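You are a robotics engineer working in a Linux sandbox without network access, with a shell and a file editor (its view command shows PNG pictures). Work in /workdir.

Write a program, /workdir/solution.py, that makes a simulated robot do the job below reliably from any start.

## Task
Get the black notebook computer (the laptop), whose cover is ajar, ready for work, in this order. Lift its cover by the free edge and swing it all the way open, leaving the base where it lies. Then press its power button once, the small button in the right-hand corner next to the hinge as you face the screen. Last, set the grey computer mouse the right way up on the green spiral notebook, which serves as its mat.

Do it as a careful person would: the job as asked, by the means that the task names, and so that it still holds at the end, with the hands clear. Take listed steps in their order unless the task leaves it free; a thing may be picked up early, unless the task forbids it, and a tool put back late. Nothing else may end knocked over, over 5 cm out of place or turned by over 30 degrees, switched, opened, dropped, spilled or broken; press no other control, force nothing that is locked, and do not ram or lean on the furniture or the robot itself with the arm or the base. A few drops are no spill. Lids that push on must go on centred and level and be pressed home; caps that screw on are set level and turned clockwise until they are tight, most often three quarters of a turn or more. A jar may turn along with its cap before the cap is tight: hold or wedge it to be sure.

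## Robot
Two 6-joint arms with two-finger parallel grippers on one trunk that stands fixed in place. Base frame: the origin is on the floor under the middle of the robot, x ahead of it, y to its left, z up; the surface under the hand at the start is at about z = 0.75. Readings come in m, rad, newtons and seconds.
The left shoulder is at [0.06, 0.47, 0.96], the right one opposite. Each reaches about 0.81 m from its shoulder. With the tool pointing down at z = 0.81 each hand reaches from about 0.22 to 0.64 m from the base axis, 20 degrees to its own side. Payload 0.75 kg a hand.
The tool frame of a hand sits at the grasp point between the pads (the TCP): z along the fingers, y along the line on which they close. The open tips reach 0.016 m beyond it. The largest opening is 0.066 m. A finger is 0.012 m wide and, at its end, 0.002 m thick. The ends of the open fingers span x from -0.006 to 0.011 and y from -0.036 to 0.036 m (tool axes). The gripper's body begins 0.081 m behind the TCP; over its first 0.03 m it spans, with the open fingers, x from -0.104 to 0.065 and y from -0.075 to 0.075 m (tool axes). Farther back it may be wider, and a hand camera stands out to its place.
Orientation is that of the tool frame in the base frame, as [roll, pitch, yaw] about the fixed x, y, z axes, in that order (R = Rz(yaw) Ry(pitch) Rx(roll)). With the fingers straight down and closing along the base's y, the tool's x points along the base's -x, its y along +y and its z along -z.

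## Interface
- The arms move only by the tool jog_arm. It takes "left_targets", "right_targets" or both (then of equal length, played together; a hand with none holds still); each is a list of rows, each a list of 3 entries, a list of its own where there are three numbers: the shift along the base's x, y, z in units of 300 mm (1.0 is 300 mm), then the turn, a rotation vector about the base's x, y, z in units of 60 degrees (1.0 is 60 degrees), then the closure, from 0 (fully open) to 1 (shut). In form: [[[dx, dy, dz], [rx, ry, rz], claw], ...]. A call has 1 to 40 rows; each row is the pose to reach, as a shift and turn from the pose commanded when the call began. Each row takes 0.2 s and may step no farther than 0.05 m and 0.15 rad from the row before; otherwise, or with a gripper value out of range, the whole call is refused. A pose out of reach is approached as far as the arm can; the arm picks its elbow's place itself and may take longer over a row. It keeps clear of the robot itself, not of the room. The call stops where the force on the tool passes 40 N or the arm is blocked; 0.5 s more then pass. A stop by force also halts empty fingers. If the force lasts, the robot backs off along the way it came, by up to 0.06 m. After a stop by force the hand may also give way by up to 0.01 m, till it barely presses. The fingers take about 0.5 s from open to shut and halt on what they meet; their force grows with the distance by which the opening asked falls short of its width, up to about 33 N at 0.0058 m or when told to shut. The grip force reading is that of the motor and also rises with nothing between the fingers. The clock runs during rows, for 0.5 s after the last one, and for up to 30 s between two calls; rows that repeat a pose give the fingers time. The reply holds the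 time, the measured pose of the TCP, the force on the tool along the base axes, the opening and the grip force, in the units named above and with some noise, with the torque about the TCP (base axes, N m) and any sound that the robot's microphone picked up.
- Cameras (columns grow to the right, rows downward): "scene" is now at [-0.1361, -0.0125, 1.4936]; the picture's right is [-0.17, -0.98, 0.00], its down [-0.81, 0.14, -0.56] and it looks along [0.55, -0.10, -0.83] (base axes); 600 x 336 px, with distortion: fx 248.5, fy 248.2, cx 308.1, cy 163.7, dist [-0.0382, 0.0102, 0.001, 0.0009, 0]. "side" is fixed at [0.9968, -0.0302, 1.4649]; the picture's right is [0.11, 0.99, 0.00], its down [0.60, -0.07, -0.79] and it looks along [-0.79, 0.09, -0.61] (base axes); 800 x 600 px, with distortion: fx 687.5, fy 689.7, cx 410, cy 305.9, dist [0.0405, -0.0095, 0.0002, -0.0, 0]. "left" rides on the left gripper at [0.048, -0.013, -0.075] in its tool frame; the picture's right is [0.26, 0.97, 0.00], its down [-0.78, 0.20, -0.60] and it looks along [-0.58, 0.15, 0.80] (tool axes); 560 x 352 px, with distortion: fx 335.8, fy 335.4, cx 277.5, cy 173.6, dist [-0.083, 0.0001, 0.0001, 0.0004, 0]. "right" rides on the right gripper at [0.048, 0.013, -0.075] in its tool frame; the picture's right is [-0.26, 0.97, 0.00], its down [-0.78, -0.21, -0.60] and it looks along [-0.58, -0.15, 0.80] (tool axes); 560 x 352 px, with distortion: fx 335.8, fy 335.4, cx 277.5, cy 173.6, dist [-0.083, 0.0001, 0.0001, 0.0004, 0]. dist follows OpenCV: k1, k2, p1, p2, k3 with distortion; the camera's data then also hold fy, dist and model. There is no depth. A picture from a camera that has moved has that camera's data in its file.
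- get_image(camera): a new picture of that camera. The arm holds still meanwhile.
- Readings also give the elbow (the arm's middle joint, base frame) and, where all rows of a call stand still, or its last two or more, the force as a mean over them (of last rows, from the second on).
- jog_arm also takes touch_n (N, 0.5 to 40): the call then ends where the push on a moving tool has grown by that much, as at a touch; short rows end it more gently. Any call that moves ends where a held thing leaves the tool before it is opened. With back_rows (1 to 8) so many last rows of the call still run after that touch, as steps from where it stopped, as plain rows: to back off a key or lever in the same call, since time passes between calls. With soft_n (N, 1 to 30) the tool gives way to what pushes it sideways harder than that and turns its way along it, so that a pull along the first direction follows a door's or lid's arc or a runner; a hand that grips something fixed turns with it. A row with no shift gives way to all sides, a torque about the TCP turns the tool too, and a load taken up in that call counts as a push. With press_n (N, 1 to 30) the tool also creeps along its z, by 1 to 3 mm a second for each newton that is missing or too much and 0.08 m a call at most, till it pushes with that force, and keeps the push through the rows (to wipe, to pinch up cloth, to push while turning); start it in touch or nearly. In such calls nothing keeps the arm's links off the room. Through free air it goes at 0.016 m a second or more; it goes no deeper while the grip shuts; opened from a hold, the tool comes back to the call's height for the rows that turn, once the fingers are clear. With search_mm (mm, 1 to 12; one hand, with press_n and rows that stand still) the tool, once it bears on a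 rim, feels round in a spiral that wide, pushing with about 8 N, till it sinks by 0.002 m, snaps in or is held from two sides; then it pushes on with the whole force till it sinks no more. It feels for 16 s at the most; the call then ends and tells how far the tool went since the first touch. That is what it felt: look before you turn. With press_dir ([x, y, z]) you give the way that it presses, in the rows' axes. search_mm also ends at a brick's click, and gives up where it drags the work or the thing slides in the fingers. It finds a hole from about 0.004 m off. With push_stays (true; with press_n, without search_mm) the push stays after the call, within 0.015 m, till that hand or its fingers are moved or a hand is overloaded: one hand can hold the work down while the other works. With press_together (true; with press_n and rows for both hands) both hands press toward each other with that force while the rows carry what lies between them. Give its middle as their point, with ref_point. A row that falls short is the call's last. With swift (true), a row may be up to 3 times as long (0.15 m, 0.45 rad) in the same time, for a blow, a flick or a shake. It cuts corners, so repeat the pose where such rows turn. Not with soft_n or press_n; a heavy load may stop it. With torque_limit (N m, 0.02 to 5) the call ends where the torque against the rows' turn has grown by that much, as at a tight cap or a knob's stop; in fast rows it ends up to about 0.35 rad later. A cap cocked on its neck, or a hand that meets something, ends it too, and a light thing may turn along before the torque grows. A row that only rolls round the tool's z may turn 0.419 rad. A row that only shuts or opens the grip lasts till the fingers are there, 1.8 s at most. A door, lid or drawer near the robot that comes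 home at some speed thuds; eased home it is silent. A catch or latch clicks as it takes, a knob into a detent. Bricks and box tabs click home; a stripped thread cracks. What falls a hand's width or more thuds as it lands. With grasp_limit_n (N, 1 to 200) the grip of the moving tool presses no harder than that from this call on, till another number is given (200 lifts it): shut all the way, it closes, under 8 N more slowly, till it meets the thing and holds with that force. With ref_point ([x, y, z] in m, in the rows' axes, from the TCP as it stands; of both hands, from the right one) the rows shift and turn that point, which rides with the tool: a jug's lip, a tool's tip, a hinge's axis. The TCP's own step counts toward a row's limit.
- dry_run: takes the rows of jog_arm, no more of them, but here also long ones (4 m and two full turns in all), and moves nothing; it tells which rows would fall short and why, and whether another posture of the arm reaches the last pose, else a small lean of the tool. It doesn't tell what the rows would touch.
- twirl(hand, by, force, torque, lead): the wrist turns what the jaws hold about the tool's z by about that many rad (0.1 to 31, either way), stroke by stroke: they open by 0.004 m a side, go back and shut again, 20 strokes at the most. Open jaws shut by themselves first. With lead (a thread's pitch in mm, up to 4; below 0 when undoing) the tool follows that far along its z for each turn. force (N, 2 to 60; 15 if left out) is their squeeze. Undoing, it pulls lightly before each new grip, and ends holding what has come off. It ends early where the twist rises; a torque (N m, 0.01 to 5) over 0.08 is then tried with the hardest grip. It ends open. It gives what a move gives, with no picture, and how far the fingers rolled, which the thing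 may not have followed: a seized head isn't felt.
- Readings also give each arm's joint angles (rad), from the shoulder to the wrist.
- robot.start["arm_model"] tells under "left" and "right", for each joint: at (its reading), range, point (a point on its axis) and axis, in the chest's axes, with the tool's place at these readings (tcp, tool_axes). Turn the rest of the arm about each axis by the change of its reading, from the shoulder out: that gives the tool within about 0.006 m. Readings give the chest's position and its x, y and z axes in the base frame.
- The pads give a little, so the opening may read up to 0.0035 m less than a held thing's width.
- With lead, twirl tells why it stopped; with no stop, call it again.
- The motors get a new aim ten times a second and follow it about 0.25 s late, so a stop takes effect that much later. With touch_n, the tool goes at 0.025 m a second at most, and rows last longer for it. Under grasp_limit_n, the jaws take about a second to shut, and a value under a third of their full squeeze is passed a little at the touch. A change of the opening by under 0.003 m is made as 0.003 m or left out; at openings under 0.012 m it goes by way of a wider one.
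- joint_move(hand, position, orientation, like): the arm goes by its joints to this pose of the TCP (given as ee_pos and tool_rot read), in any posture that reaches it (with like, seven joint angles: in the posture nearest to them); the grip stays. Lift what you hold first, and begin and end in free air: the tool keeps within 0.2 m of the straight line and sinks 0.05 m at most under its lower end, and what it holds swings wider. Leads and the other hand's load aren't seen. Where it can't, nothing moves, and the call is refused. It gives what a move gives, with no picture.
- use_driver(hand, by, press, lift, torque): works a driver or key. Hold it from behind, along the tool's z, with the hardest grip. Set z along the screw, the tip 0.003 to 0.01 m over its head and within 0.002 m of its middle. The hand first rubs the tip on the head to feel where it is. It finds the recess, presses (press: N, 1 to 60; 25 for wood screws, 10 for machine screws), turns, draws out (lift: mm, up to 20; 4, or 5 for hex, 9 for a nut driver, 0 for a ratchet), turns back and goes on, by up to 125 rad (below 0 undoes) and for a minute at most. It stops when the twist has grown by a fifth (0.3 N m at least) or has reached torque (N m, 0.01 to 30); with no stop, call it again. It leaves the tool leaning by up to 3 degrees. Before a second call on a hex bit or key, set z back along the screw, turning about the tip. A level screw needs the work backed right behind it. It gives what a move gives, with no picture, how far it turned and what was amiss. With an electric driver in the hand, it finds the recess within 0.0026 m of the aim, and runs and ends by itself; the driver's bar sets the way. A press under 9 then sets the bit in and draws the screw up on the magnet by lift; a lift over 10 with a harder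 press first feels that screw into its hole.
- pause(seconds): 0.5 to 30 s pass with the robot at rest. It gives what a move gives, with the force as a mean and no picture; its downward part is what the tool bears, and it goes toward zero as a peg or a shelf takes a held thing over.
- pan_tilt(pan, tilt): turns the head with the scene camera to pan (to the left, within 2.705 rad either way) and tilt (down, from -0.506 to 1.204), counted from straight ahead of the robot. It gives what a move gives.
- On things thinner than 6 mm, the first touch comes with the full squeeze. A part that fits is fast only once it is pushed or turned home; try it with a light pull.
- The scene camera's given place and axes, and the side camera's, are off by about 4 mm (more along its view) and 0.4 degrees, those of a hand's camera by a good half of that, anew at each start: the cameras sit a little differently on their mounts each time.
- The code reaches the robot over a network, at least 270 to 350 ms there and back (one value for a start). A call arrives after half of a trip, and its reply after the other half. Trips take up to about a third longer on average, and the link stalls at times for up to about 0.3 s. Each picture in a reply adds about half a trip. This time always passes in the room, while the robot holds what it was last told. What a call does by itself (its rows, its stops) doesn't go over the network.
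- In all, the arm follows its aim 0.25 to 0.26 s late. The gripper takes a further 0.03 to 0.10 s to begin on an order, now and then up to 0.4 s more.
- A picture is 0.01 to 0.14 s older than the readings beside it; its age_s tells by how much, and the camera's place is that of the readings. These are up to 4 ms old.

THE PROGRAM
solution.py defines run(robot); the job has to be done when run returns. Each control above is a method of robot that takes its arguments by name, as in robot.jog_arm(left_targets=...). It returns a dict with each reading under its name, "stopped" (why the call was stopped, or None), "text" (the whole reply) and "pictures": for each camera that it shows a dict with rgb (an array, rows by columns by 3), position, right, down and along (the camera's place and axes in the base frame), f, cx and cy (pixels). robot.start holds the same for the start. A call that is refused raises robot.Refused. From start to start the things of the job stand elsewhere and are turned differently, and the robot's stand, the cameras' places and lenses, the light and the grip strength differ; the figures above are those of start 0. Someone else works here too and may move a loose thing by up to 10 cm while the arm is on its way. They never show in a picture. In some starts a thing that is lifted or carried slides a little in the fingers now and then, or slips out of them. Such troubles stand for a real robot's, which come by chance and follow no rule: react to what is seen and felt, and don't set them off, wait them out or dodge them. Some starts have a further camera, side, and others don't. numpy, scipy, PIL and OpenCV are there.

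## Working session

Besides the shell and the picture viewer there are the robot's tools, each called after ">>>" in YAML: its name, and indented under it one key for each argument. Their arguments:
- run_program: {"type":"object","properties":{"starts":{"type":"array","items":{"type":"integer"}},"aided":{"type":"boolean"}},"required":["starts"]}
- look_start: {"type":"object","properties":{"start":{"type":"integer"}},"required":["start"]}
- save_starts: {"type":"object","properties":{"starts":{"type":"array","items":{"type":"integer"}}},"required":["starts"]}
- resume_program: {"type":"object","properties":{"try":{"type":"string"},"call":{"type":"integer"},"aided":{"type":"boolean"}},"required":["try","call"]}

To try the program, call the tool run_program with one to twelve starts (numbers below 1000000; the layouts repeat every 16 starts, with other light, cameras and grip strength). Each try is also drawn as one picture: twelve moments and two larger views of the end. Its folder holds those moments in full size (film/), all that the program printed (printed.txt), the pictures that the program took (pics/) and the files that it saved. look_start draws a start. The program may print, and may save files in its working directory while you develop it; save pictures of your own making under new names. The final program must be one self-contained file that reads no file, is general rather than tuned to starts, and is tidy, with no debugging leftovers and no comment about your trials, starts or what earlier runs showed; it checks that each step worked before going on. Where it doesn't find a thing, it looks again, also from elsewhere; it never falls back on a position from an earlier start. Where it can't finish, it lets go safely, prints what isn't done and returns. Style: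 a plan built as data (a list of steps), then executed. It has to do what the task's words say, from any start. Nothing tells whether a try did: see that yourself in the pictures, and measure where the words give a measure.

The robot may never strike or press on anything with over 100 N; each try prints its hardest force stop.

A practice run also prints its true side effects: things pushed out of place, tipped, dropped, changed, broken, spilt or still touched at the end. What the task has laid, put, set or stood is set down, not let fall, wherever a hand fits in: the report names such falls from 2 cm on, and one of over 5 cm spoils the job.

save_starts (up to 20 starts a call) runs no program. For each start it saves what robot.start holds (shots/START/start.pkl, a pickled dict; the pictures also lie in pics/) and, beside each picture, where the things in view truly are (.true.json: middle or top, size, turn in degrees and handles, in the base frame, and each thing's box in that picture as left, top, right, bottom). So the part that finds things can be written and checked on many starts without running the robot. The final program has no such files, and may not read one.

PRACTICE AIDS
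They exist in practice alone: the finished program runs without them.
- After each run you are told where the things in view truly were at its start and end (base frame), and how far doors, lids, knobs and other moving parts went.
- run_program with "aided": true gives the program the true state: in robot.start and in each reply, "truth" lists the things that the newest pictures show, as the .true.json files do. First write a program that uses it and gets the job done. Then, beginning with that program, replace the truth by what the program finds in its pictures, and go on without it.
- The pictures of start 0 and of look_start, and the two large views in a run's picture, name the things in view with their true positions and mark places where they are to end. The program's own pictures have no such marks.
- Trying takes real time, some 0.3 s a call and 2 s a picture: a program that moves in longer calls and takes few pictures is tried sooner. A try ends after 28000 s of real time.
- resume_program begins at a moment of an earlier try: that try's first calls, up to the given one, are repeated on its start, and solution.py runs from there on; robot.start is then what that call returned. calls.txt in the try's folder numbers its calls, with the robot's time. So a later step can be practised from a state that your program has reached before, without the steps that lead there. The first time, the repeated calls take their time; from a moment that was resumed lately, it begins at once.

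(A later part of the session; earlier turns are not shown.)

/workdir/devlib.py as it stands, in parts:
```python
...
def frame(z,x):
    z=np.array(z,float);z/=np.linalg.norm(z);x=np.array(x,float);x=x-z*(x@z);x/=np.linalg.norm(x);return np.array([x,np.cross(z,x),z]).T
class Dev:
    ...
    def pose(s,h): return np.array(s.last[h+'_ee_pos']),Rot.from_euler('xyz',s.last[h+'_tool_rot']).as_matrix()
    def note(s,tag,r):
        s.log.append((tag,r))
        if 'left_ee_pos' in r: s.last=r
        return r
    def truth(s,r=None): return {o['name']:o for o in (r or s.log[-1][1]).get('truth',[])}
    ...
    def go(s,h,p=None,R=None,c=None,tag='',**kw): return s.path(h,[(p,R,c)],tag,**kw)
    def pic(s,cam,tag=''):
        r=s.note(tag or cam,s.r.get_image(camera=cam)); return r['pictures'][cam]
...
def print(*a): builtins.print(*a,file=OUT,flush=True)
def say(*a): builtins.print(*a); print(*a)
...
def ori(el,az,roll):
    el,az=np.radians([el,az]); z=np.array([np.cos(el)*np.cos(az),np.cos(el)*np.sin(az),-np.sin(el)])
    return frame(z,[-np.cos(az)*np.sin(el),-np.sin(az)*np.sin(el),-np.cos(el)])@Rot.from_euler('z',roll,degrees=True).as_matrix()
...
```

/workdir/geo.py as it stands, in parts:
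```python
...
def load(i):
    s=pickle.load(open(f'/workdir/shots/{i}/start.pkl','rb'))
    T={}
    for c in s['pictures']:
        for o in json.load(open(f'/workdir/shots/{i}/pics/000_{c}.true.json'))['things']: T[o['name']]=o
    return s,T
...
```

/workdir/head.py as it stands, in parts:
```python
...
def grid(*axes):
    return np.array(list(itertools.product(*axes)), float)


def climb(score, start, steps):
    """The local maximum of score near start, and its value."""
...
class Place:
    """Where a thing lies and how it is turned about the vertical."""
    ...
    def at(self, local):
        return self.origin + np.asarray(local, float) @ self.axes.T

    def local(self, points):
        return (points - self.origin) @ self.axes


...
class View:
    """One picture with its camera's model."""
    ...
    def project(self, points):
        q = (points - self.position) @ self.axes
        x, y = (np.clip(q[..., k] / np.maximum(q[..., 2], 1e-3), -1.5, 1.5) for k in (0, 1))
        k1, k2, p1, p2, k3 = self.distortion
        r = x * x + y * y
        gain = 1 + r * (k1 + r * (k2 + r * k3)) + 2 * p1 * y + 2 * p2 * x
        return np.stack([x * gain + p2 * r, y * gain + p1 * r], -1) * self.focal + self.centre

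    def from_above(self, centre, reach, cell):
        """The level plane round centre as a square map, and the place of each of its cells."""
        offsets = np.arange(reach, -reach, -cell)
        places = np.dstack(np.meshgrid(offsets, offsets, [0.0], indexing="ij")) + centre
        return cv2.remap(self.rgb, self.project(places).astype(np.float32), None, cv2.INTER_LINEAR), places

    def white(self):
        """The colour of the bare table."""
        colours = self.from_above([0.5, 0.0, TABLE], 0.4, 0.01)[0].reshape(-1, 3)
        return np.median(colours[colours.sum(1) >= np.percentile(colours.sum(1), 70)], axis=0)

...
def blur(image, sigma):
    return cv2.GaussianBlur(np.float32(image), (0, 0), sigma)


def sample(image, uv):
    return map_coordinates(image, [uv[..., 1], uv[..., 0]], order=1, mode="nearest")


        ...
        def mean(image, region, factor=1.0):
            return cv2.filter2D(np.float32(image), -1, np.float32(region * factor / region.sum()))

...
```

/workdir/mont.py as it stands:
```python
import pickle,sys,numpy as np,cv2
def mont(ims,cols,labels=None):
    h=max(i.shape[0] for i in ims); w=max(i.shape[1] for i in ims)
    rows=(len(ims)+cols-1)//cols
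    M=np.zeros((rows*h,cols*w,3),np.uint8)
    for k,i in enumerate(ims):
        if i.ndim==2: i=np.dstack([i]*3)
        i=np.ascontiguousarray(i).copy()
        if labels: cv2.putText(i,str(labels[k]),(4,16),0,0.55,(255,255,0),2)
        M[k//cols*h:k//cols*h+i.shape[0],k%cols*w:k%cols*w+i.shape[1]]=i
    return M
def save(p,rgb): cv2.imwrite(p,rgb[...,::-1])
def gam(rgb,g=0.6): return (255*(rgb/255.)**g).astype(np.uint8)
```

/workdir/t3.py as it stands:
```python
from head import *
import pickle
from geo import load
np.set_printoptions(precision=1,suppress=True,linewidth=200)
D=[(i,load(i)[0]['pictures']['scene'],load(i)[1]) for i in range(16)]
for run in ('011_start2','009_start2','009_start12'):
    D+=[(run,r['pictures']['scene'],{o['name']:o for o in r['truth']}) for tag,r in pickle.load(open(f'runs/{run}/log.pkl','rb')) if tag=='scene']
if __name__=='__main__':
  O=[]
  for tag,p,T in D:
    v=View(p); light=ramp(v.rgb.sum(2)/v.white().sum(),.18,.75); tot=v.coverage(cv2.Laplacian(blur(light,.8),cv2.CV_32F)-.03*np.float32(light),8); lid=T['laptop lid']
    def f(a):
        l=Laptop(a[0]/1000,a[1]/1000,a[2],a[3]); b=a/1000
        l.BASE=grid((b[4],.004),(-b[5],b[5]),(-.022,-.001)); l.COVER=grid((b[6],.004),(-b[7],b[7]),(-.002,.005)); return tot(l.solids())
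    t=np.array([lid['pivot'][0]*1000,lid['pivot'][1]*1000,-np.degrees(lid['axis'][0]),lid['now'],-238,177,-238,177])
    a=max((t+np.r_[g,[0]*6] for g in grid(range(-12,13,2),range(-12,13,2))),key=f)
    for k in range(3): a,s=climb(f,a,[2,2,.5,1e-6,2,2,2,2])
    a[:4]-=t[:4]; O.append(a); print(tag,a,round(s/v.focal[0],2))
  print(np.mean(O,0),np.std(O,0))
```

```bash
cd /workdir && cat > e11.py <<'EOF'
Z=np.array([0,0,1.])
def jm(d,h,p,R,seed,tag):
    t=d.last['t']
    try: r=d.note(tag,d.r.joint_move(hand=h,position=list(map(float,p)),orientation=Rot.from_matrix(R).as_euler('xyz').tolist(),like=seed))
    except d.r.Refused as e: say(tag,'REFUSED',str(e)[:300]); return
    a,b=d.pose(h); d.cmd[h]=np.array(p)
    say(tag,round(r['t']-t,1),np.round((a-p)*1000,1),np.round(np.degrees(Rot.from_matrix(b@R.T).as_rotvec()),1),r[h+'_joint angles'],r[h+'_contact_force'],[l for l in r['text'].split('\n') if not l.startswith(('left','right','chest','head','t:'))],list(r.get('pictures',{})))
    d.go(h,tag='still'); say('   still',np.round((d.pose(h)[0]-p)*1000,1))
def main(d):
    T=d.truth(); m=T['computer mouse']; c=np.array(m['centre']); a=np.radians((m['yaw']+90)%180-90); piv=np.array(T['laptop lid']['pivot'])
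    R=frame(-Z,[np.sin(a),-np.cos(a),0]); p=np.array([c[0],c[1],.773]); x,y=R[:,0],R[:,1]
    w=.016; Q=ori(27,105,27); tip=piv+[-.241+.055,-.16,0]; q=tip-Q@[0,-np.sign(Q[2,1])*w/2,.016]
    jm(d,'right',q+[0,-.07,.09],Q,[0,.5,0,2.4,1.2,1.1,-2.6],'r_over')
    jm(d,'left',p+.12*Z+.08*x,R,[.7,0,0,2,0,1,2.3],'over');d.pic('left')
    for h,dx,dy in ((.12,.08,.05),(.12,.08,-.03),(.08,.06,0),(.045,.035,0),(.045,.06,0),(.045,.01,0),(.045,.035,.02),(.045,.035,-.02),(.03,.02,0),(.03,0,0)):
        d.go('left',p+h*Z+dx*x-dy*y,R,step=.012,tag=f'{h},{dx},{dy}');d.pic('left',f'{h},{dx},{dy}')
    d.pic('scene')
    d.go('left',p+.12*Z+[.03,0,0],R)
    Q=Rot.from_euler('z',90,degrees=True).as_matrix()@R
    jm(d,'left',p+.06*Z+[.09,0,0],Q,[.7,0,0,2,0,1,-2.3],'side');d.pic('left')
    d.go('left',p+.05*Z+[.04,0,0],Q);d.pic('left')
    d.go('left',p+.04*Z+[.02,0,0],Q);d.pic('left')
    d.go('left',p+.14*Z+[.04,0,0],Q)
    jm(d,'right',[.30,-.47,.98],frame(-Z,[0,1,0]),[0,0,0,1.5,0,1.5,-1.5],'r_park')
    jm(d,'left',[.30,.47,1.05],frame(-Z,[0,-1,0]),[0,0,0,1.5,0,1.5,1.5],'l_park');d.pic('scene')
EOF
cat devlib.py e11.py > solution.py
```

```text
(no output)
```

>>> run_program:
  starts: [0]
  aided: true

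```text
start 0: the program ran to its end; ended at 52 s after 40 calls; force stops 0; side effects: none; picture: runs/015_start0/film.png
truly, at the start (base frame, m): laptop lid middle [0.382, -0.03, 0.813], turned to 19.9 degrees (shut 0.0, open 105.0); computer mouse middle [0.28, 0.32, 0.769], turned 12.0 degrees; notebook middle [0.445, 0.27, 0.756], turned -90.0 degrees; laptop middle [0.375, -0.03, 0.76], turned 90.0 degrees
truly, at the end (base frame, m): laptop lid middle [0.382, -0.03, 0.813], turned to 19.9 degrees (shut 0.0, open 105.0); computer mouse middle [0.28, 0.32, 0.769], turned 12.0 degrees; notebook middle [0.445, 0.27, 0.756], turned -90.0 degrees; Right key middle [0.526, 0.48, 0.772], slid to -0.0 (shut 0.0, open 0.004); number pad 0 key middle [0.525, 0.447, 0.772], slid to -0.0 (shut 0.0, open 0.004); Down key middle [0.526, 0.498, 0.772], slid to -0.0 (shut 0.0, open 0.004); number pad dot key middle [0.524, 0.419, 0.772], slid to -0.0 (shut 0.0, open 0.004); Left key middle [0.527, 0.517, 0.772], slid to -0.0 (shut 0.0, open 0.004); right Ctrl key middle [0.528, 0.543, 0.772], slid to -0.0 (shut 0.0, open 0.004); number pad Enter key middle [0.533, 0.4, 0.772], slid to -0.0 (shut 0.0, open 0.004); number pad 1 key middle [0.544, 0.456, 0.772], slid to -0.0 (shut 0.0, open 0.004); Menu key middle [0.528, 0.566, 0.772], slid to -0.0 (shut 0.0, open 0.004); number pad 2 key middle [0.543, 0.437, 0.772], slid to -0.0 (shut 0.0, open 0.004); Up key middle [0.545, 0.498, 0.772], slid to -0.0 (shut 0.0, open 0.004); number pad 3 key middle [0.543, 0.418, 0.772], slid to -0.0 (shut 0.0, open 0.004); bottle cap middle [0.59, -0.69, 0.966], turned -90.0 degrees
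truly, parts that move: laptop lid turns from 0 (shut) to 105 (open) degrees: 19.9 at the start, 19.9 to 19.9 on the way, 19.9 at the end; number pad Enter key slides from 0 (shut) to 4 (open) mm: -0 at the start, -0 to -0 on the way, -0 at the end; number pad dot key slides from 0 (shut) to 4 (open) mm: -0 at the start, -0 to -0 on the way, -0 at the end; number pad 3 key slides from 0 (shut) to 4 (open) mm: -0 at the start, -0 to -0 on the way, -0 at the end; number pad 0 key slides from 0 (shut) to 4 (open) mm: -0 at the start, -0 to -0 on the way, -0 at the end; number pad 2 key slides from 0 (shut) to 4 (open) mm: -0 at the start, -0 to -0 on the way, -0 at the end; number pad plus key slides from 0 (shut) to 4 (open) mm: -0 at the start, -0 to -0 on the way, -0 at the end; number pad 6 key slides from 0 (shut) to 4 (open) mm: -0 at the start, -0 to -0 on the way, -0 at the end
r_over 3.3 [-2.4  0.8 -7.9] [-0.3  1.8  0.6] [0.089, 0.344, 0.0, 2.33, 1.18, 1.241, -2.15] [12.7, 1.1, -8.9] [] []
   still [-2.1  0.5 -7.7]
over 2.2 [-0.2 -1.   0.9] [ 0.2  0.3 -0.3] [0.77, 0.063, 0.0, 2.079, 0.0, 1.007, 2.543] [1.5, -2.6, 7.8] [] []
   still [-0.3 -0.8  0.4]
side 4.5 [-6.1  2.2 -3.6] [0.4 0.9 0.1] [0.452, 0.23, 0.0, 2.112, 0.002, 0.815, -2.48] [-12.3, 4.9, 3.3] [] []
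   still [-6.   2.2 -3.6]
r_park 3.7 [-3.4  1.  -9.7] [0.1 2.1 0.2] [0.002, -0.332, 0.0, 2.218, 0.003, 1.292, 1.567] [0.7, 0.4, -10.3] [] []
   still [-3.2  0.9 -9.5]
l_park 3.9 [ 0.  -1.3 -9.9] [ 0.   2.1 -0.6] [0.005, -0.367, 0.0, 2.011, 0.0, 1.534, 1.564] [1.1, -1.4, -10.4] [] []
   still [-0.3 -1.1 -8.8]
```

```bash
cd /workdir && python3 - <<'EOF'
import pickle
from mont import *
L=pickle.load(open('runs/015_start0/log.pkl','rb'))
ims=[];lab=[]
for i,(t,r) in enumerate(L):
    if i and r.get('pictures'):
        for c,p in r['pictures'].items(): ims.append(cv2.resize(p['rgb'],(420,264),interpolation=cv2.INTER_AREA));lab.append(f'{i} {t}')
save('tmp/a.png',mont(ims,4,lab))
EOF
```

```text
(no output)
```

View /workdir/tmp/a.png

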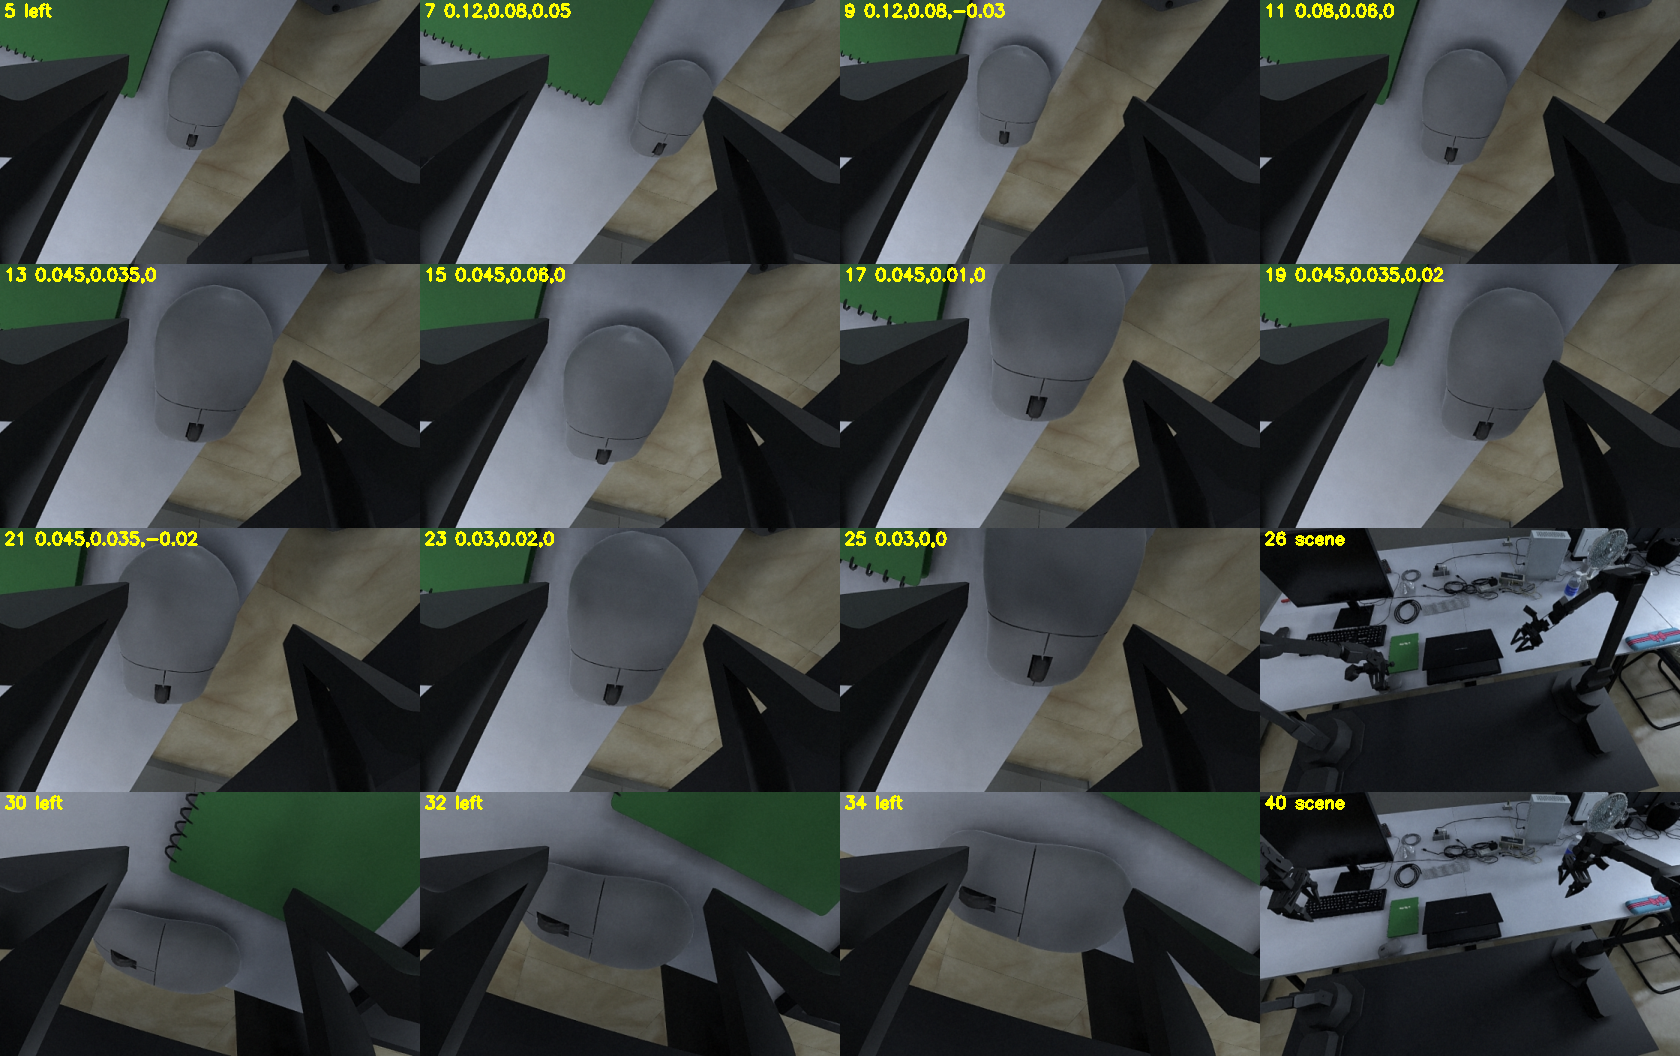

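```bash
cd /workdir && python3 - <<'EOF'
from geo import load
for i in range(16):
    s,T=load(i); print(i,T['computer mouse']['centre'][:2],T['computer mouse']['yaw'],T['notebook']['centre'][:2],T['notebook']['yaw'],T['laptop lid']['pivot'][:2])
EOF
```

```text
0 [0.28, 0.32] 12.0 [0.445, 0.27] -90.0 [0.493, -0.03]
1 [0.293, 0.272] 3.0 [0.445, 0.17] -90.0 [0.494, -0.13]
2 [0.282, 0.36] 9.0 [0.445, 0.27] -90.0 [0.494, -0.03]
3 [0.275, 0.165] 0.0 [0.445, 0.17] -90.0 [0.494, -0.13]
4 [0.332, 0.226] 172.0 [0.495, 0.17] -90.0 [0.544, -0.13]
5 [0.289, 0.209] -176.0 [0.445, 0.22] -90.0 [0.493, -0.08]
6 [0.279, 0.207] 0.0 [0.445, 0.22] -90.0 [0.494, -0.08]
7 [0.295, 0.2] 0.0 [0.506, 0.223] -95.0 [0.494, -0.08]
8 [0.295, 0.2] 0.0 [0.459, 0.221] 96.0 [0.494, -0.08]
9 [0.283, 0.224] 7.0 [0.44, 0.203] 90.0 [0.494, -0.08]
10 [0.295, 0.2] 0.0 [0.462, 0.215] -102.0 [0.494, -0.08]
11 [0.295, 0.2] 0.0 [0.471, 0.2] 90.0 [0.493, -0.08]
12 [0.236, 0.2] 14.0 [0.409, 0.181] 89.0 [0.444, -0.13]
13 [0.245, 0.15] 0.0 [0.41, 0.169] 98.0 [0.444, -0.13]
14 [0.277, 0.212] -177.0 [0.445, 0.22] -90.0 [0.493, -0.08]
15 [0.287, 0.228] 1.0 [0.445, 0.27] -90.0 [0.493, -0.03]
```

>>> run_program:
  starts: [14]
  aided: true

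```text
start 14: the program ran to its end; ended at 54 s after 40 calls; force stops 0; side effects: none; picture: runs/016_start14/film.png
truly, at the start (base frame, m): laptop lid middle [0.382, -0.08, 0.813], turned to 20.0 degrees (shut 0.0, open 105.0); computer mouse middle [0.277, 0.212, 0.769], turned -177.0 degrees; notebook middle [0.445, 0.22, 0.756], turned -90.0 degrees; laptop middle [0.375, -0.08, 0.76], turned 90.0 degrees
truly, at the end (base frame, m): laptop lid middle [0.382, -0.08, 0.813], turned to 20.0 degrees (shut 0.0, open 105.0); computer mouse middle [0.277, 0.212, 0.769], turned -177.0 degrees; notebook middle [0.445, 0.22, 0.756], turned -90.0 degrees; Left key middle [0.527, 0.467, 0.772], slid to -0.0 (shut 0.0, open 0.004); Down key middle [0.526, 0.448, 0.772], slid to -0.0 (shut 0.0, open 0.004); Right key middle [0.526, 0.43, 0.772], slid to -0.0 (shut 0.0, open 0.004); right Ctrl key middle [0.527, 0.493, 0.772], slid to -0.0 (shut 0.0, open 0.004); Menu key middle [0.528, 0.516, 0.772], slid to -0.0 (shut 0.0, open 0.004); number pad 0 key middle [0.525, 0.397, 0.772], slid to -0.0 (shut 0.0, open 0.004); Fn key middle [0.529, 0.539, 0.772], slid to -0.0 (shut 0.0, open 0.004); number pad dot key middle [0.524, 0.369, 0.772], slid to -0.0 (shut 0.0, open 0.004); Up key middle [0.545, 0.448, 0.772], slid to -0.0 (shut 0.0, open 0.004); right Alt key middle [0.529, 0.563, 0.772], slid to -0.0 (shut 0.0, open 0.004); right Shift key middle [0.547, 0.506, 0.772], slid to -0.0 (shut 0.0, open 0.004); number pad 1 key middle [0.544, 0.406, 0.772], slid to -0.0 (shut 0.0, open 0.004); number pad 2 key middle [0.543, 0.387, 0.772], slid to -0.0 (shut 0.0, open 0.004)
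truly, parts that move: laptop lid turns from 0 (shut) to 105 (open) degrees: 20 at the start, 20 to 20 on the way, 20 at the end; number pad Enter key slides from 0 (shut) to 4 (open) mm: -0 at the start, -0 to -0 on the way, -0 at the end; number pad dot key slides from 0 (shut) to 4 (open) mm: -0 at the start, -0 to -0 on the way, -0 at the end; number pad 3 key slides from 0 (shut) to 4 (open) mm: -0 at the start, -0 to -0 on the way, -0 at the end; number pad 0 key slides from 0 (shut) to 4 (open) mm: -0 at the start, -0 to -0 on the way, -0 at the end; number pad plus key slides from 0 (shut) to 4 (open) mm: -0 at the start, -0 to -0 on the way, -0 at the end; number pad 2 key slides from 0 (shut) to 4 (open) mm: -0 at the start, -0 to -0 on the way, -0 at the end; number pad 6 key slides from 0 (shut) to 4 (open) mm: -0 at the start, -0 to -0 on the way, -0 at the end
r_over 3.3 [ 0.3  0.3 -0.2] [-0.4  0.1  0.7] [-0.084, 0.312, 0.0, 2.328, 1.035, 1.314, -2.185] [5.1, -0.9, 4.8] [] []
   still [ 0.6  0.  -0.2]
over 2.2 [ -1.8   1.9 -14.7] [ 2.1  1.3 -0.4] [0.991, 0.314, 0.0, 1.777, 0.002, 1.091, 2.608] [8.5, -13.6, -3.1] [] []
   still [ -2.1   2.4 -14.8]
side 4.5 [-3.1  1.4 -2.7] [ 0.4  0.4 -0.1] [0.702, 0.375, 0.0, 1.871, 0.0, 0.904, -2.391] [-4.5, 3.2, 5.7] [] []
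   still [-3.1  1.4 -2.7]
r_park 3.8 [-4.7  0.3 -8.9] [0.2 2.1 0. ] [-0.002, -0.335, 0.0, 2.218, 0.003, 1.297, 1.567] [0.7, -0.7, -7.0] [] []
   still [-4.7  0.2 -8.8]
l_park 3.9 [ 2.8 -0.4 -6. ] [ 0.   1.3 -0.6] [0.002, -0.368, 0.0, 1.998, 0.0, 1.534, 1.562] [11.4, -0.7, 3.3] [] []
   still [ 2.5 -0.3 -5.7]
```

```bash
cd /workdir && python3 - <<'EOF'
import pickle
from mont import *
ims=[];lab=[]
for run,ids in (('016_start14',(5,13,25,30,32,34)),('015_start0',(23,32,34))):
  L=pickle.load(open(f'runs/{run}/log.pkl','rb'))
  for i in ids:
    t,r=L[i]
    for c,p in r['pictures'].items(): ims.append(gam(p['rgb'],.7));lab.append(f'{i} {t}')
save('tmp/a.png',mont(ims,3,lab))
EOF
```

```text
(no output)
```

View /workdir/tmp/a.png

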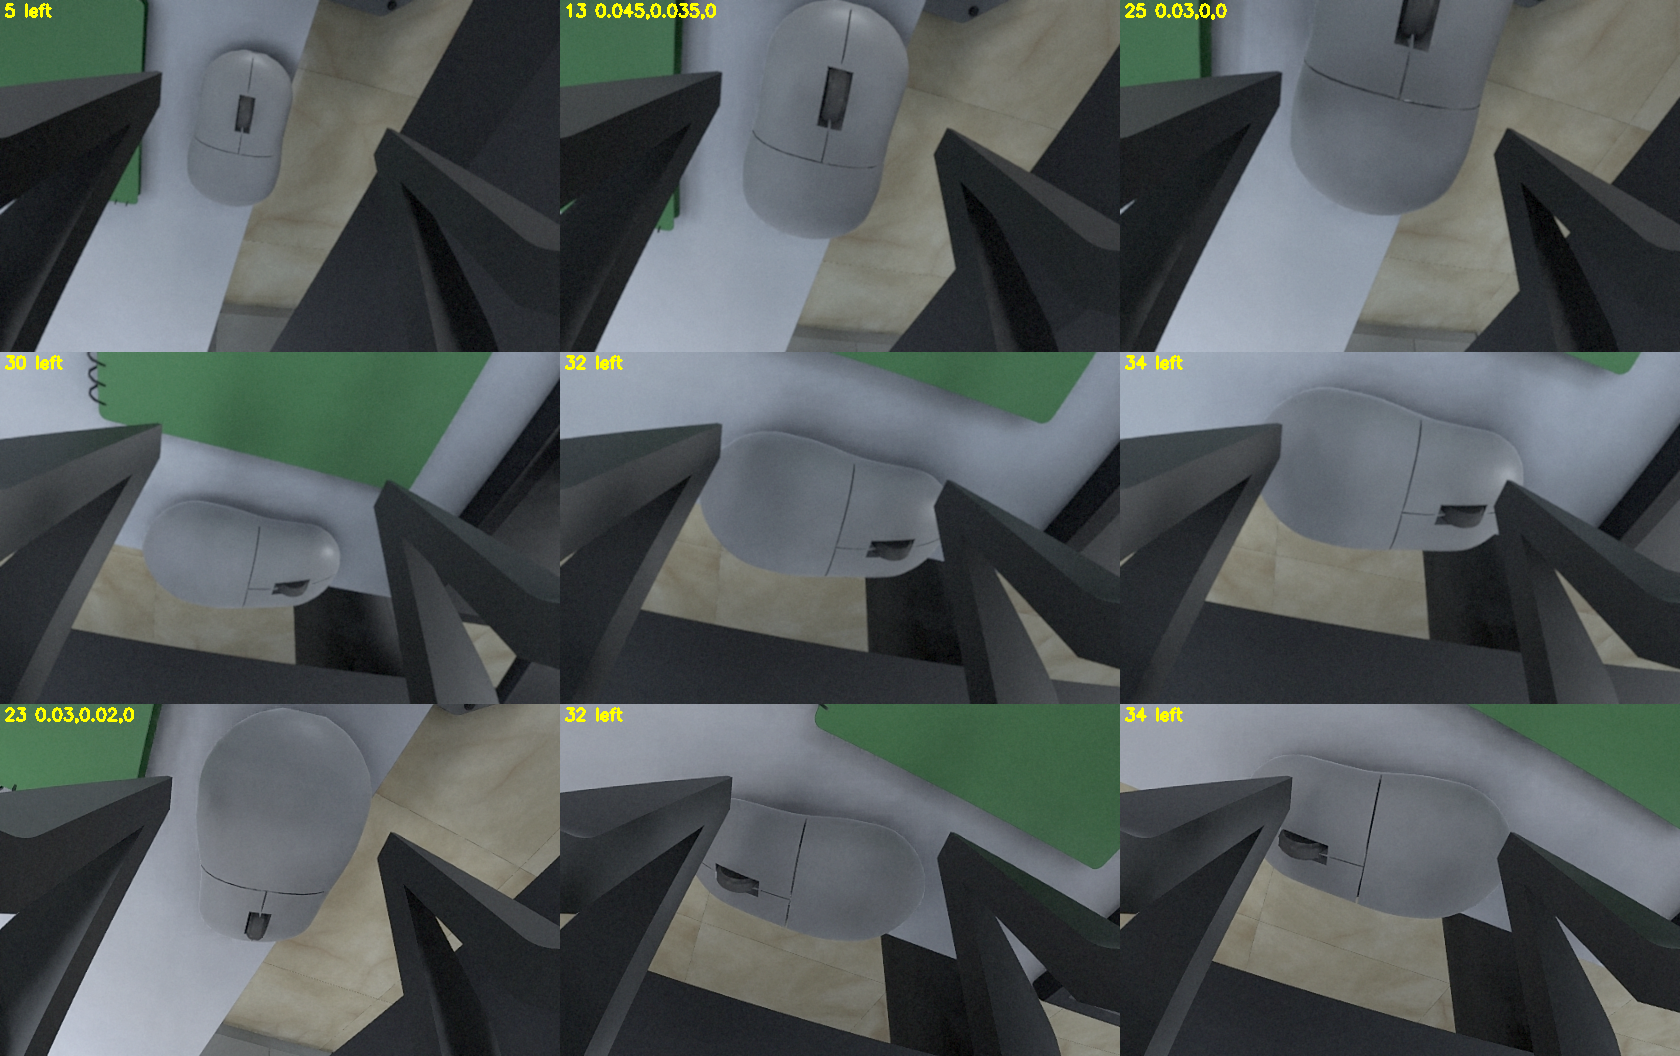

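```bash
cd /workdir && cat > t6.py <<'EOF'
from head import *
import pickle
from scipy.optimize import least_squares
np.set_printoptions(precision=1,suppress=True,linewidth=200)
O={('016_start14',5):[(240,153),(242,132),(247,96)],('016_start14',13):[(263,162),(269,128),(281,68)],('016_start14',25):[(282,98),(292,47)],
('016_start14',30):[(248,236),(274,237),(309,232)],('016_start14',32):[(276,196),(309,198),(353,195)],('016_start14',34):[(283,160),(318,163),(366,161)],
('015_start0',23):[(266,186),(260,209)],('015_start0',32):[(231,196),(199,184),(156,166)],('015_start0',34):[(244,162),(208,149),(162,134)]}
for run in ('016_start14','015_start0'):
    L=pickle.load(open(f'runs/{run}/log.pkl','rb')); m={o['name']:o for o in L[0][1]['truth']}['computer mouse']; M=Place([*m['centre'][:2],.75],m['yaw']+90)
    for k in range(3):
        V=[(View(L[i][1]['pictures']['left']),o[k]) for (r,i),o in O.items() if r==run and len(o)>k]
        r=least_squares(lambda p:np.concatenate([v.project(M.at(p))-uv for v,uv in V]),[0,0,.03]); print(run,k,r.x*1000,r.fun)
EOF
python3 t6.py
```

```text
016_start14 0 [ 7.9  0.7 34.7] [ 4.1  0.4 -0.  -0.2 -0.4  1.6 -0.5  3.7  0.9 -1.9  1.7 -2.9]
016_start14 1 [21.9  1.8 32.7] [ 5.2  0.2  0.   0.4 -0.4  2.2 -0.3  3.2  1.3 -1.8  2.7 -3.4]
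016_start14 2 [42.1  3.1 25.7] [ 5.8 -0.1 -1.4  2.   0.5  3.7  1.2 -1.8  1.  -3.3]
015_start0 0 [ 2.6  1.8 39.3] [-0.6 -0.7 -1.8 -1.5  1.   2. ]
015_start0 1 [16.4  2.2 35.9] [-1.3 -2.  -1.8 -0.9  0.2  2.5]
015_start0 2 [35.3  4.  28.3] [ 0.6  0.1 -0.6 -0.1]
```

```bash
cd /workdir && nproc && cat > t7.py <<'EOF'
from head import *
import pickle,sys
from mont import *
from multiprocessing import Pool
cv2.setNumThreads(0)
np.set_printoptions(precision=2,suppress=True,linewidth=200)
V=[]
for run,ids in (('016_start14',(5,11,13,17,19,21,23,30,32,34)),('015_start0',(5,11,13,17,19,21,23,30,32,34))):
    L=pickle.load(open(f'runs/{run}/log.pkl','rb')); m={o['name']:o for o in L[0][1]['truth']}['computer mouse']
    for i in ids:
        v=View(L[i][1]['pictures']['left']); v.true=np.array([*m['centre'][:2],.75,m['yaw']+90]); v.g={s:blur(np.log(v.rgb.mean(2)+15),s) for s in (1,2.5)}; v.tag=f'{run[4:]} {i}'; V.append(v)
def surf(S,s,a):
    w=(1-np.abs(s)**S[0])**(1/S[1])*np.polyval(S[2:7][::-1],s); h=(1-np.abs(s)**S[7])**(1/S[8])*(S[9]+S[10]*s+S[11]*s*s)
    r=(np.abs(np.cos(a))**S[12]+np.abs(np.sin(a))**S[12])**(-1/S[12])
    return np.stack(np.broadcast_arrays(56*s,w*r*np.sin(a),S[13]+h*r*np.cos(a)),-1)/1000
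def model(S):
    P=surf(S,np.sin(np.linspace(-1.55,1.55,50))[:,None],np.linspace(-1.9,1.9,50)); N=np.cross(np.gradient(P,axis=0),np.gradient(P,axis=1)); N/=np.linalg.norm(N,axis=-1,keepdims=True)
    cross=surf(S,np.array(S[14]/56),np.linspace(-1,1,31)); mid=surf(S,np.r_[np.linspace(S[14]+1,S[15]-1,8),np.linspace(S[16]+2,50,6)]/56,np.array(0.))
    slot=surf(S,np.linspace(S[15],S[16],8)/56,np.array(0.))
    return P.reshape(-1,3),N.reshape(-1,3),cross,mid,slot,S[17]/1000
def parts(M,v,p,sg):
    P,N,cross,mid,slot,hw=M; pl=Place(p[:3],p[3]); g=v.g[sg]; ray=pl.local(v.position)-P; c=(ray*N).sum(1)/np.linalg.norm(ray,axis=1); k=np.abs(c)<.15; w=1-(c[k]/.15)**2
    def tri(P,N,d):
        uv=v.project(pl.at(P)); n=v.project(pl.at(P+N*1e-4))-uv; n*=d/np.linalg.norm(n,axis=-1,keepdims=True); return uv,sample(g,uv-n),sample(g,uv),sample(g,uv+n)
    sat=lambda x,s:x/(np.abs(x)+s)
    u1,a,b,c=tri(P[k],N[k],1.5*sg); s1=(sat(np.abs(a-c),.1)*w).sum()/w.sum()
    u2,a,b,c=tri(cross,X,2.5*sg); s2=sat((a+c)/2-b,.1/sg).mean()
    u3,a,b,c=tri(mid,Y,2.5*sg); s3=sat((a+c)/2-b,.1/sg).mean()
    u4,a,b,c=tri(np.vstack([slot+hw*Y,slot-hw*Y,slot[[0,-1]]+.003*Y,slot[[0,-1]]-.003*Y]),np.array([Y]*8+[-Y]*8+[-X,X,-X,X]),1.5*sg); s4=sat(c-a,.5).mean()
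    return 2*s1+s2+.5*s3+.7*s4,np.vstack([u1[w>.8],u2,u3,u4])
def fitpose(a):
    S,i,p,sg,first=a; M=model(S); f=lambda p:parts(M,V[i],p,sg)[0]-((p[2]-.75)/.02)**2-((p[3]-V[i].true[3])/20)**2
    st=[p]
    if first: st=sorted((p+g for g in grid(np.arange(-.012,.0121,.002),np.arange(-.012,.0121,.002),[0],[0])),key=f)[-3:]
    return max((climb(f,p,[.001,.001,.002,1]) for p in st),key=lambda r:r[1])
def total(a):
    S,Pz,sg=a; M=model(S); return np.mean([parts(M,v,p,sg)[0] for v,p in zip(V,Pz)])
if __name__=='__main__':
    S=np.array([4,2,29.5,-5,4,3,0, 2.5,2,31,-3,0, 2.5,7, 5.6,19,39,4.2]); st=np.array([.3,.1,.4,1,1.5,2,2, .2,.1,.6,1,1.5,.15,1,.4,.4,.5,.2]); Pz=[v.true for v in V]; rng=np.random.default_rng(0)
    with Pool() as pool:
        for it,sg in enumerate([2.5]*5+[1]*7):
            R=pool.map(fitpose,[(S,i,Pz[i],sg,it in(0,2)) for i in range(len(V))]); Pz=[r[0] for r in R]
            for k in range(6):
                C=S+rng.normal(size=(48,len(S)))*st*(.7 if sg>1 else .3); F=np.array(pool.map(total,[(c,Pz,sg) for c in C])); S=C[np.argsort(F)[-8:]].mean(0)
            print(round(total((S,Pz,sg)),3),S,flush=True)
    ims=[]
    for v,p in zip(V,Pz):
        print(v.tag,(p-v.true)*[1000,1000,1000,1]); im=gam(v.rgb,.7).copy()
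        for u in parts(model(S),v,p,1)[1]: cv2.circle(im,tuple(np.int32(u+.5).tolist()),1,(255,0,0),-1)
        ims.append(im[:280,110:420])
    save('tmp/a.png',mont(ims,5,[v.tag for v in V])); np.save('tmp/S.npy',S)
EOF
time python3 t7.py
```

```text
2
2.218 [ 4.12  1.98 30.03 -4.58  3.71  3.35 -0.65  2.4   2.02 30.34 -2.92 -0.85  2.7   7.32  5.7  18.77 38.59  4.47]
2.244 [ 4.51  1.94 29.9  -5.32  4.05  5.12  0.07  2.22  1.96 29.55 -4.06 -0.89  2.77  8.32  5.76 18.66 38.34  4.44]
2.257 [ 4.6   1.91 30.15 -5.11  3.66  4.9   1.41  2.05  1.98 29.46 -3.88 -1.42  2.73  8.59  5.68 18.7  38.69  4.4 ]
2.274 [ 4.54  1.86 30.44 -5.81  3.22  6.18  2.32  2.11  1.96 28.88 -4.45 -1.79  2.66  9.11  5.61 18.65 38.77  4.62]
2.282 [ 4.31  1.86 30.57 -5.84  3.76  6.63  1.91  2.18  1.85 28.45 -5.23 -0.98  2.57  9.48  5.6  18.95 38.87  4.76]
1.857 [ 4.31  1.83 30.5  -5.91  3.27  7.77  1.84  2.21  1.85 28.06 -5.08 -0.82  2.69  9.6   5.55 19.03 38.8   4.68]
1.877 [ 4.38  1.82 30.41 -6.2   2.61  8.98  1.93  2.2   1.85 27.89 -5.19 -0.58  2.72  9.69  5.51 19.09 38.98  4.65]
1.891 [ 4.39  1.83 30.3  -6.22  2.23  8.9   2.47  2.24  1.85 27.79 -5.07 -0.87  2.77  9.69  5.52 19.08 39.36  4.61]
1.893 [ 4.35  1.82 30.36 -6.3   2.39  9.55  2.71  2.2   1.82 27.76 -5.33  0.32  2.82  9.57  5.54 19.06 39.23  4.58]
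1.903 [ 4.27  1.81 30.34 -6.24  1.95  9.67  3.21  2.17  1.83 27.45 -5.05  0.4   2.82  9.82  5.53 19.04 39.1   4.62]
1.904 [ 4.25  1.83 30.23 -5.83  2.1   8.92  3.78  2.2   1.81 27.4  -5.44  0.76  2.78  9.96  5.55 19.09 39.23  4.6 ]
1.919 [ 4.16  1.84 30.19 -6.21  2.44  9.39  4.06  2.13  1.78 27.01 -5.47  1.03  2.76 10.4   5.53 19.12 39.09  4.53]
start14 5 [ 5.05 -2.64  0.24  1.97]
start14 11 [ 3.84 -3.4   0.59  1.74]
start14 13 [ 2.2  -4.32  1.38  1.6 ]
start14 17 [ 2.8  -3.31  1.03  1.27]
start14 19 [ 2.38 -4.56  0.86  1.83]
start14 21 [ 2.03 -3.    1.12  1.62]
start14 23 [ 1.95 -3.83  1.39  1.47]
start14 30 [ 4.49 -1.48 -0.93  2.52]
start14 32 [ 1.69 -1.5   0.03  2.15]
start14 34 [ 0.6  -1.34  0.3   2.06]
start0 5 [-9.01 -5.86 -2.32  1.51]
start0 11 [-7.02 -1.25 -4.47  2.33]
start0 13 [-3.62  0.07 -2.15  3.15]
start0 17 [-2.31 -1.34 -0.55  2.93]
start0 19 [-3.85 -1.18 -1.47  2.7 ]
start0 21 [-3.48  1.71 -3.26  2.86]
start0 23 [-2.58  0.62 -1.91  3.28]
start0 30 [-1.55 -5.81  3.35  1.71]
start0 32 [-5.57 -4.41 -2.37  1.67]
start0 34 [-4.69 -3.31 -2.82  0.91]
real	0m44.745s
user	1m25.360s
sys	0m0.307s
```

View /workdir/tmp/a.png

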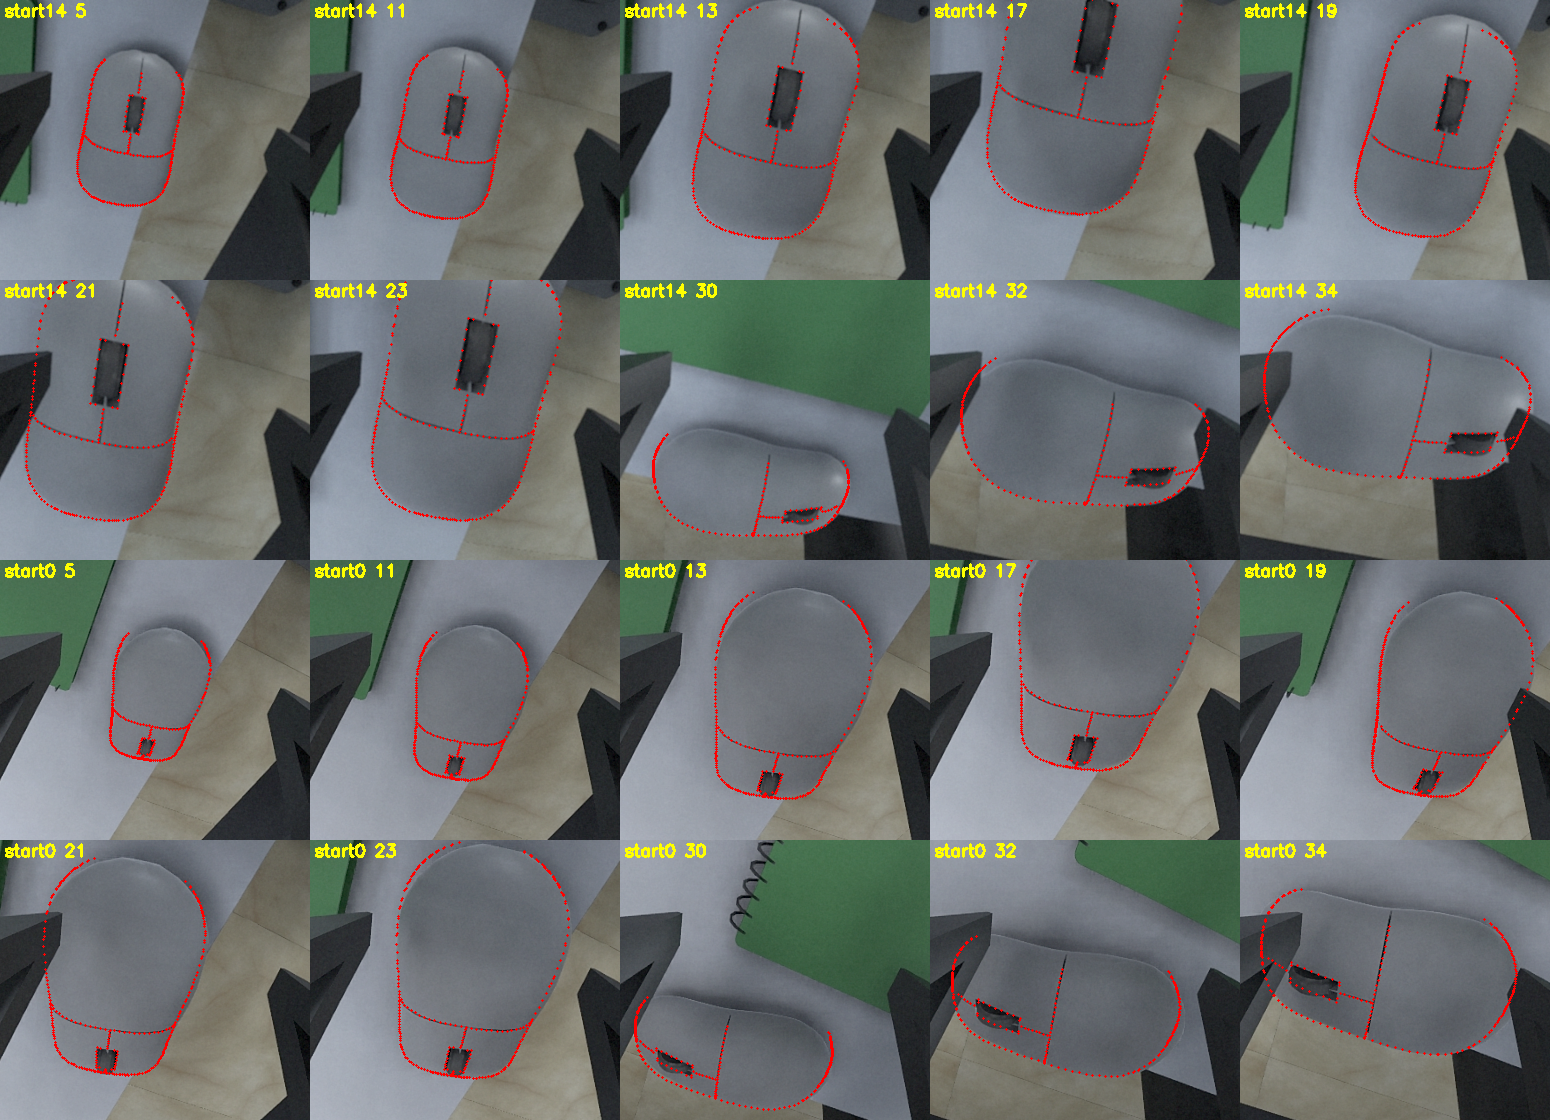

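```bash
cd /workdir && python3 - <<'EOF'
from head import *
from t3 import D
from mont import *
ims=[]
for tag,p,T in D[:18]:
    v=View(p); c=np.array(T['computer mouse']['centre']); top,_=v.from_above(c,.13,.001); ims.append(np.uint8(np.clip(top/v.white()*200,0,255)))
save('tmp/a.png',mont(ims,6,[d[0] for d in D]))
EOF
```

```text
(no output)
```

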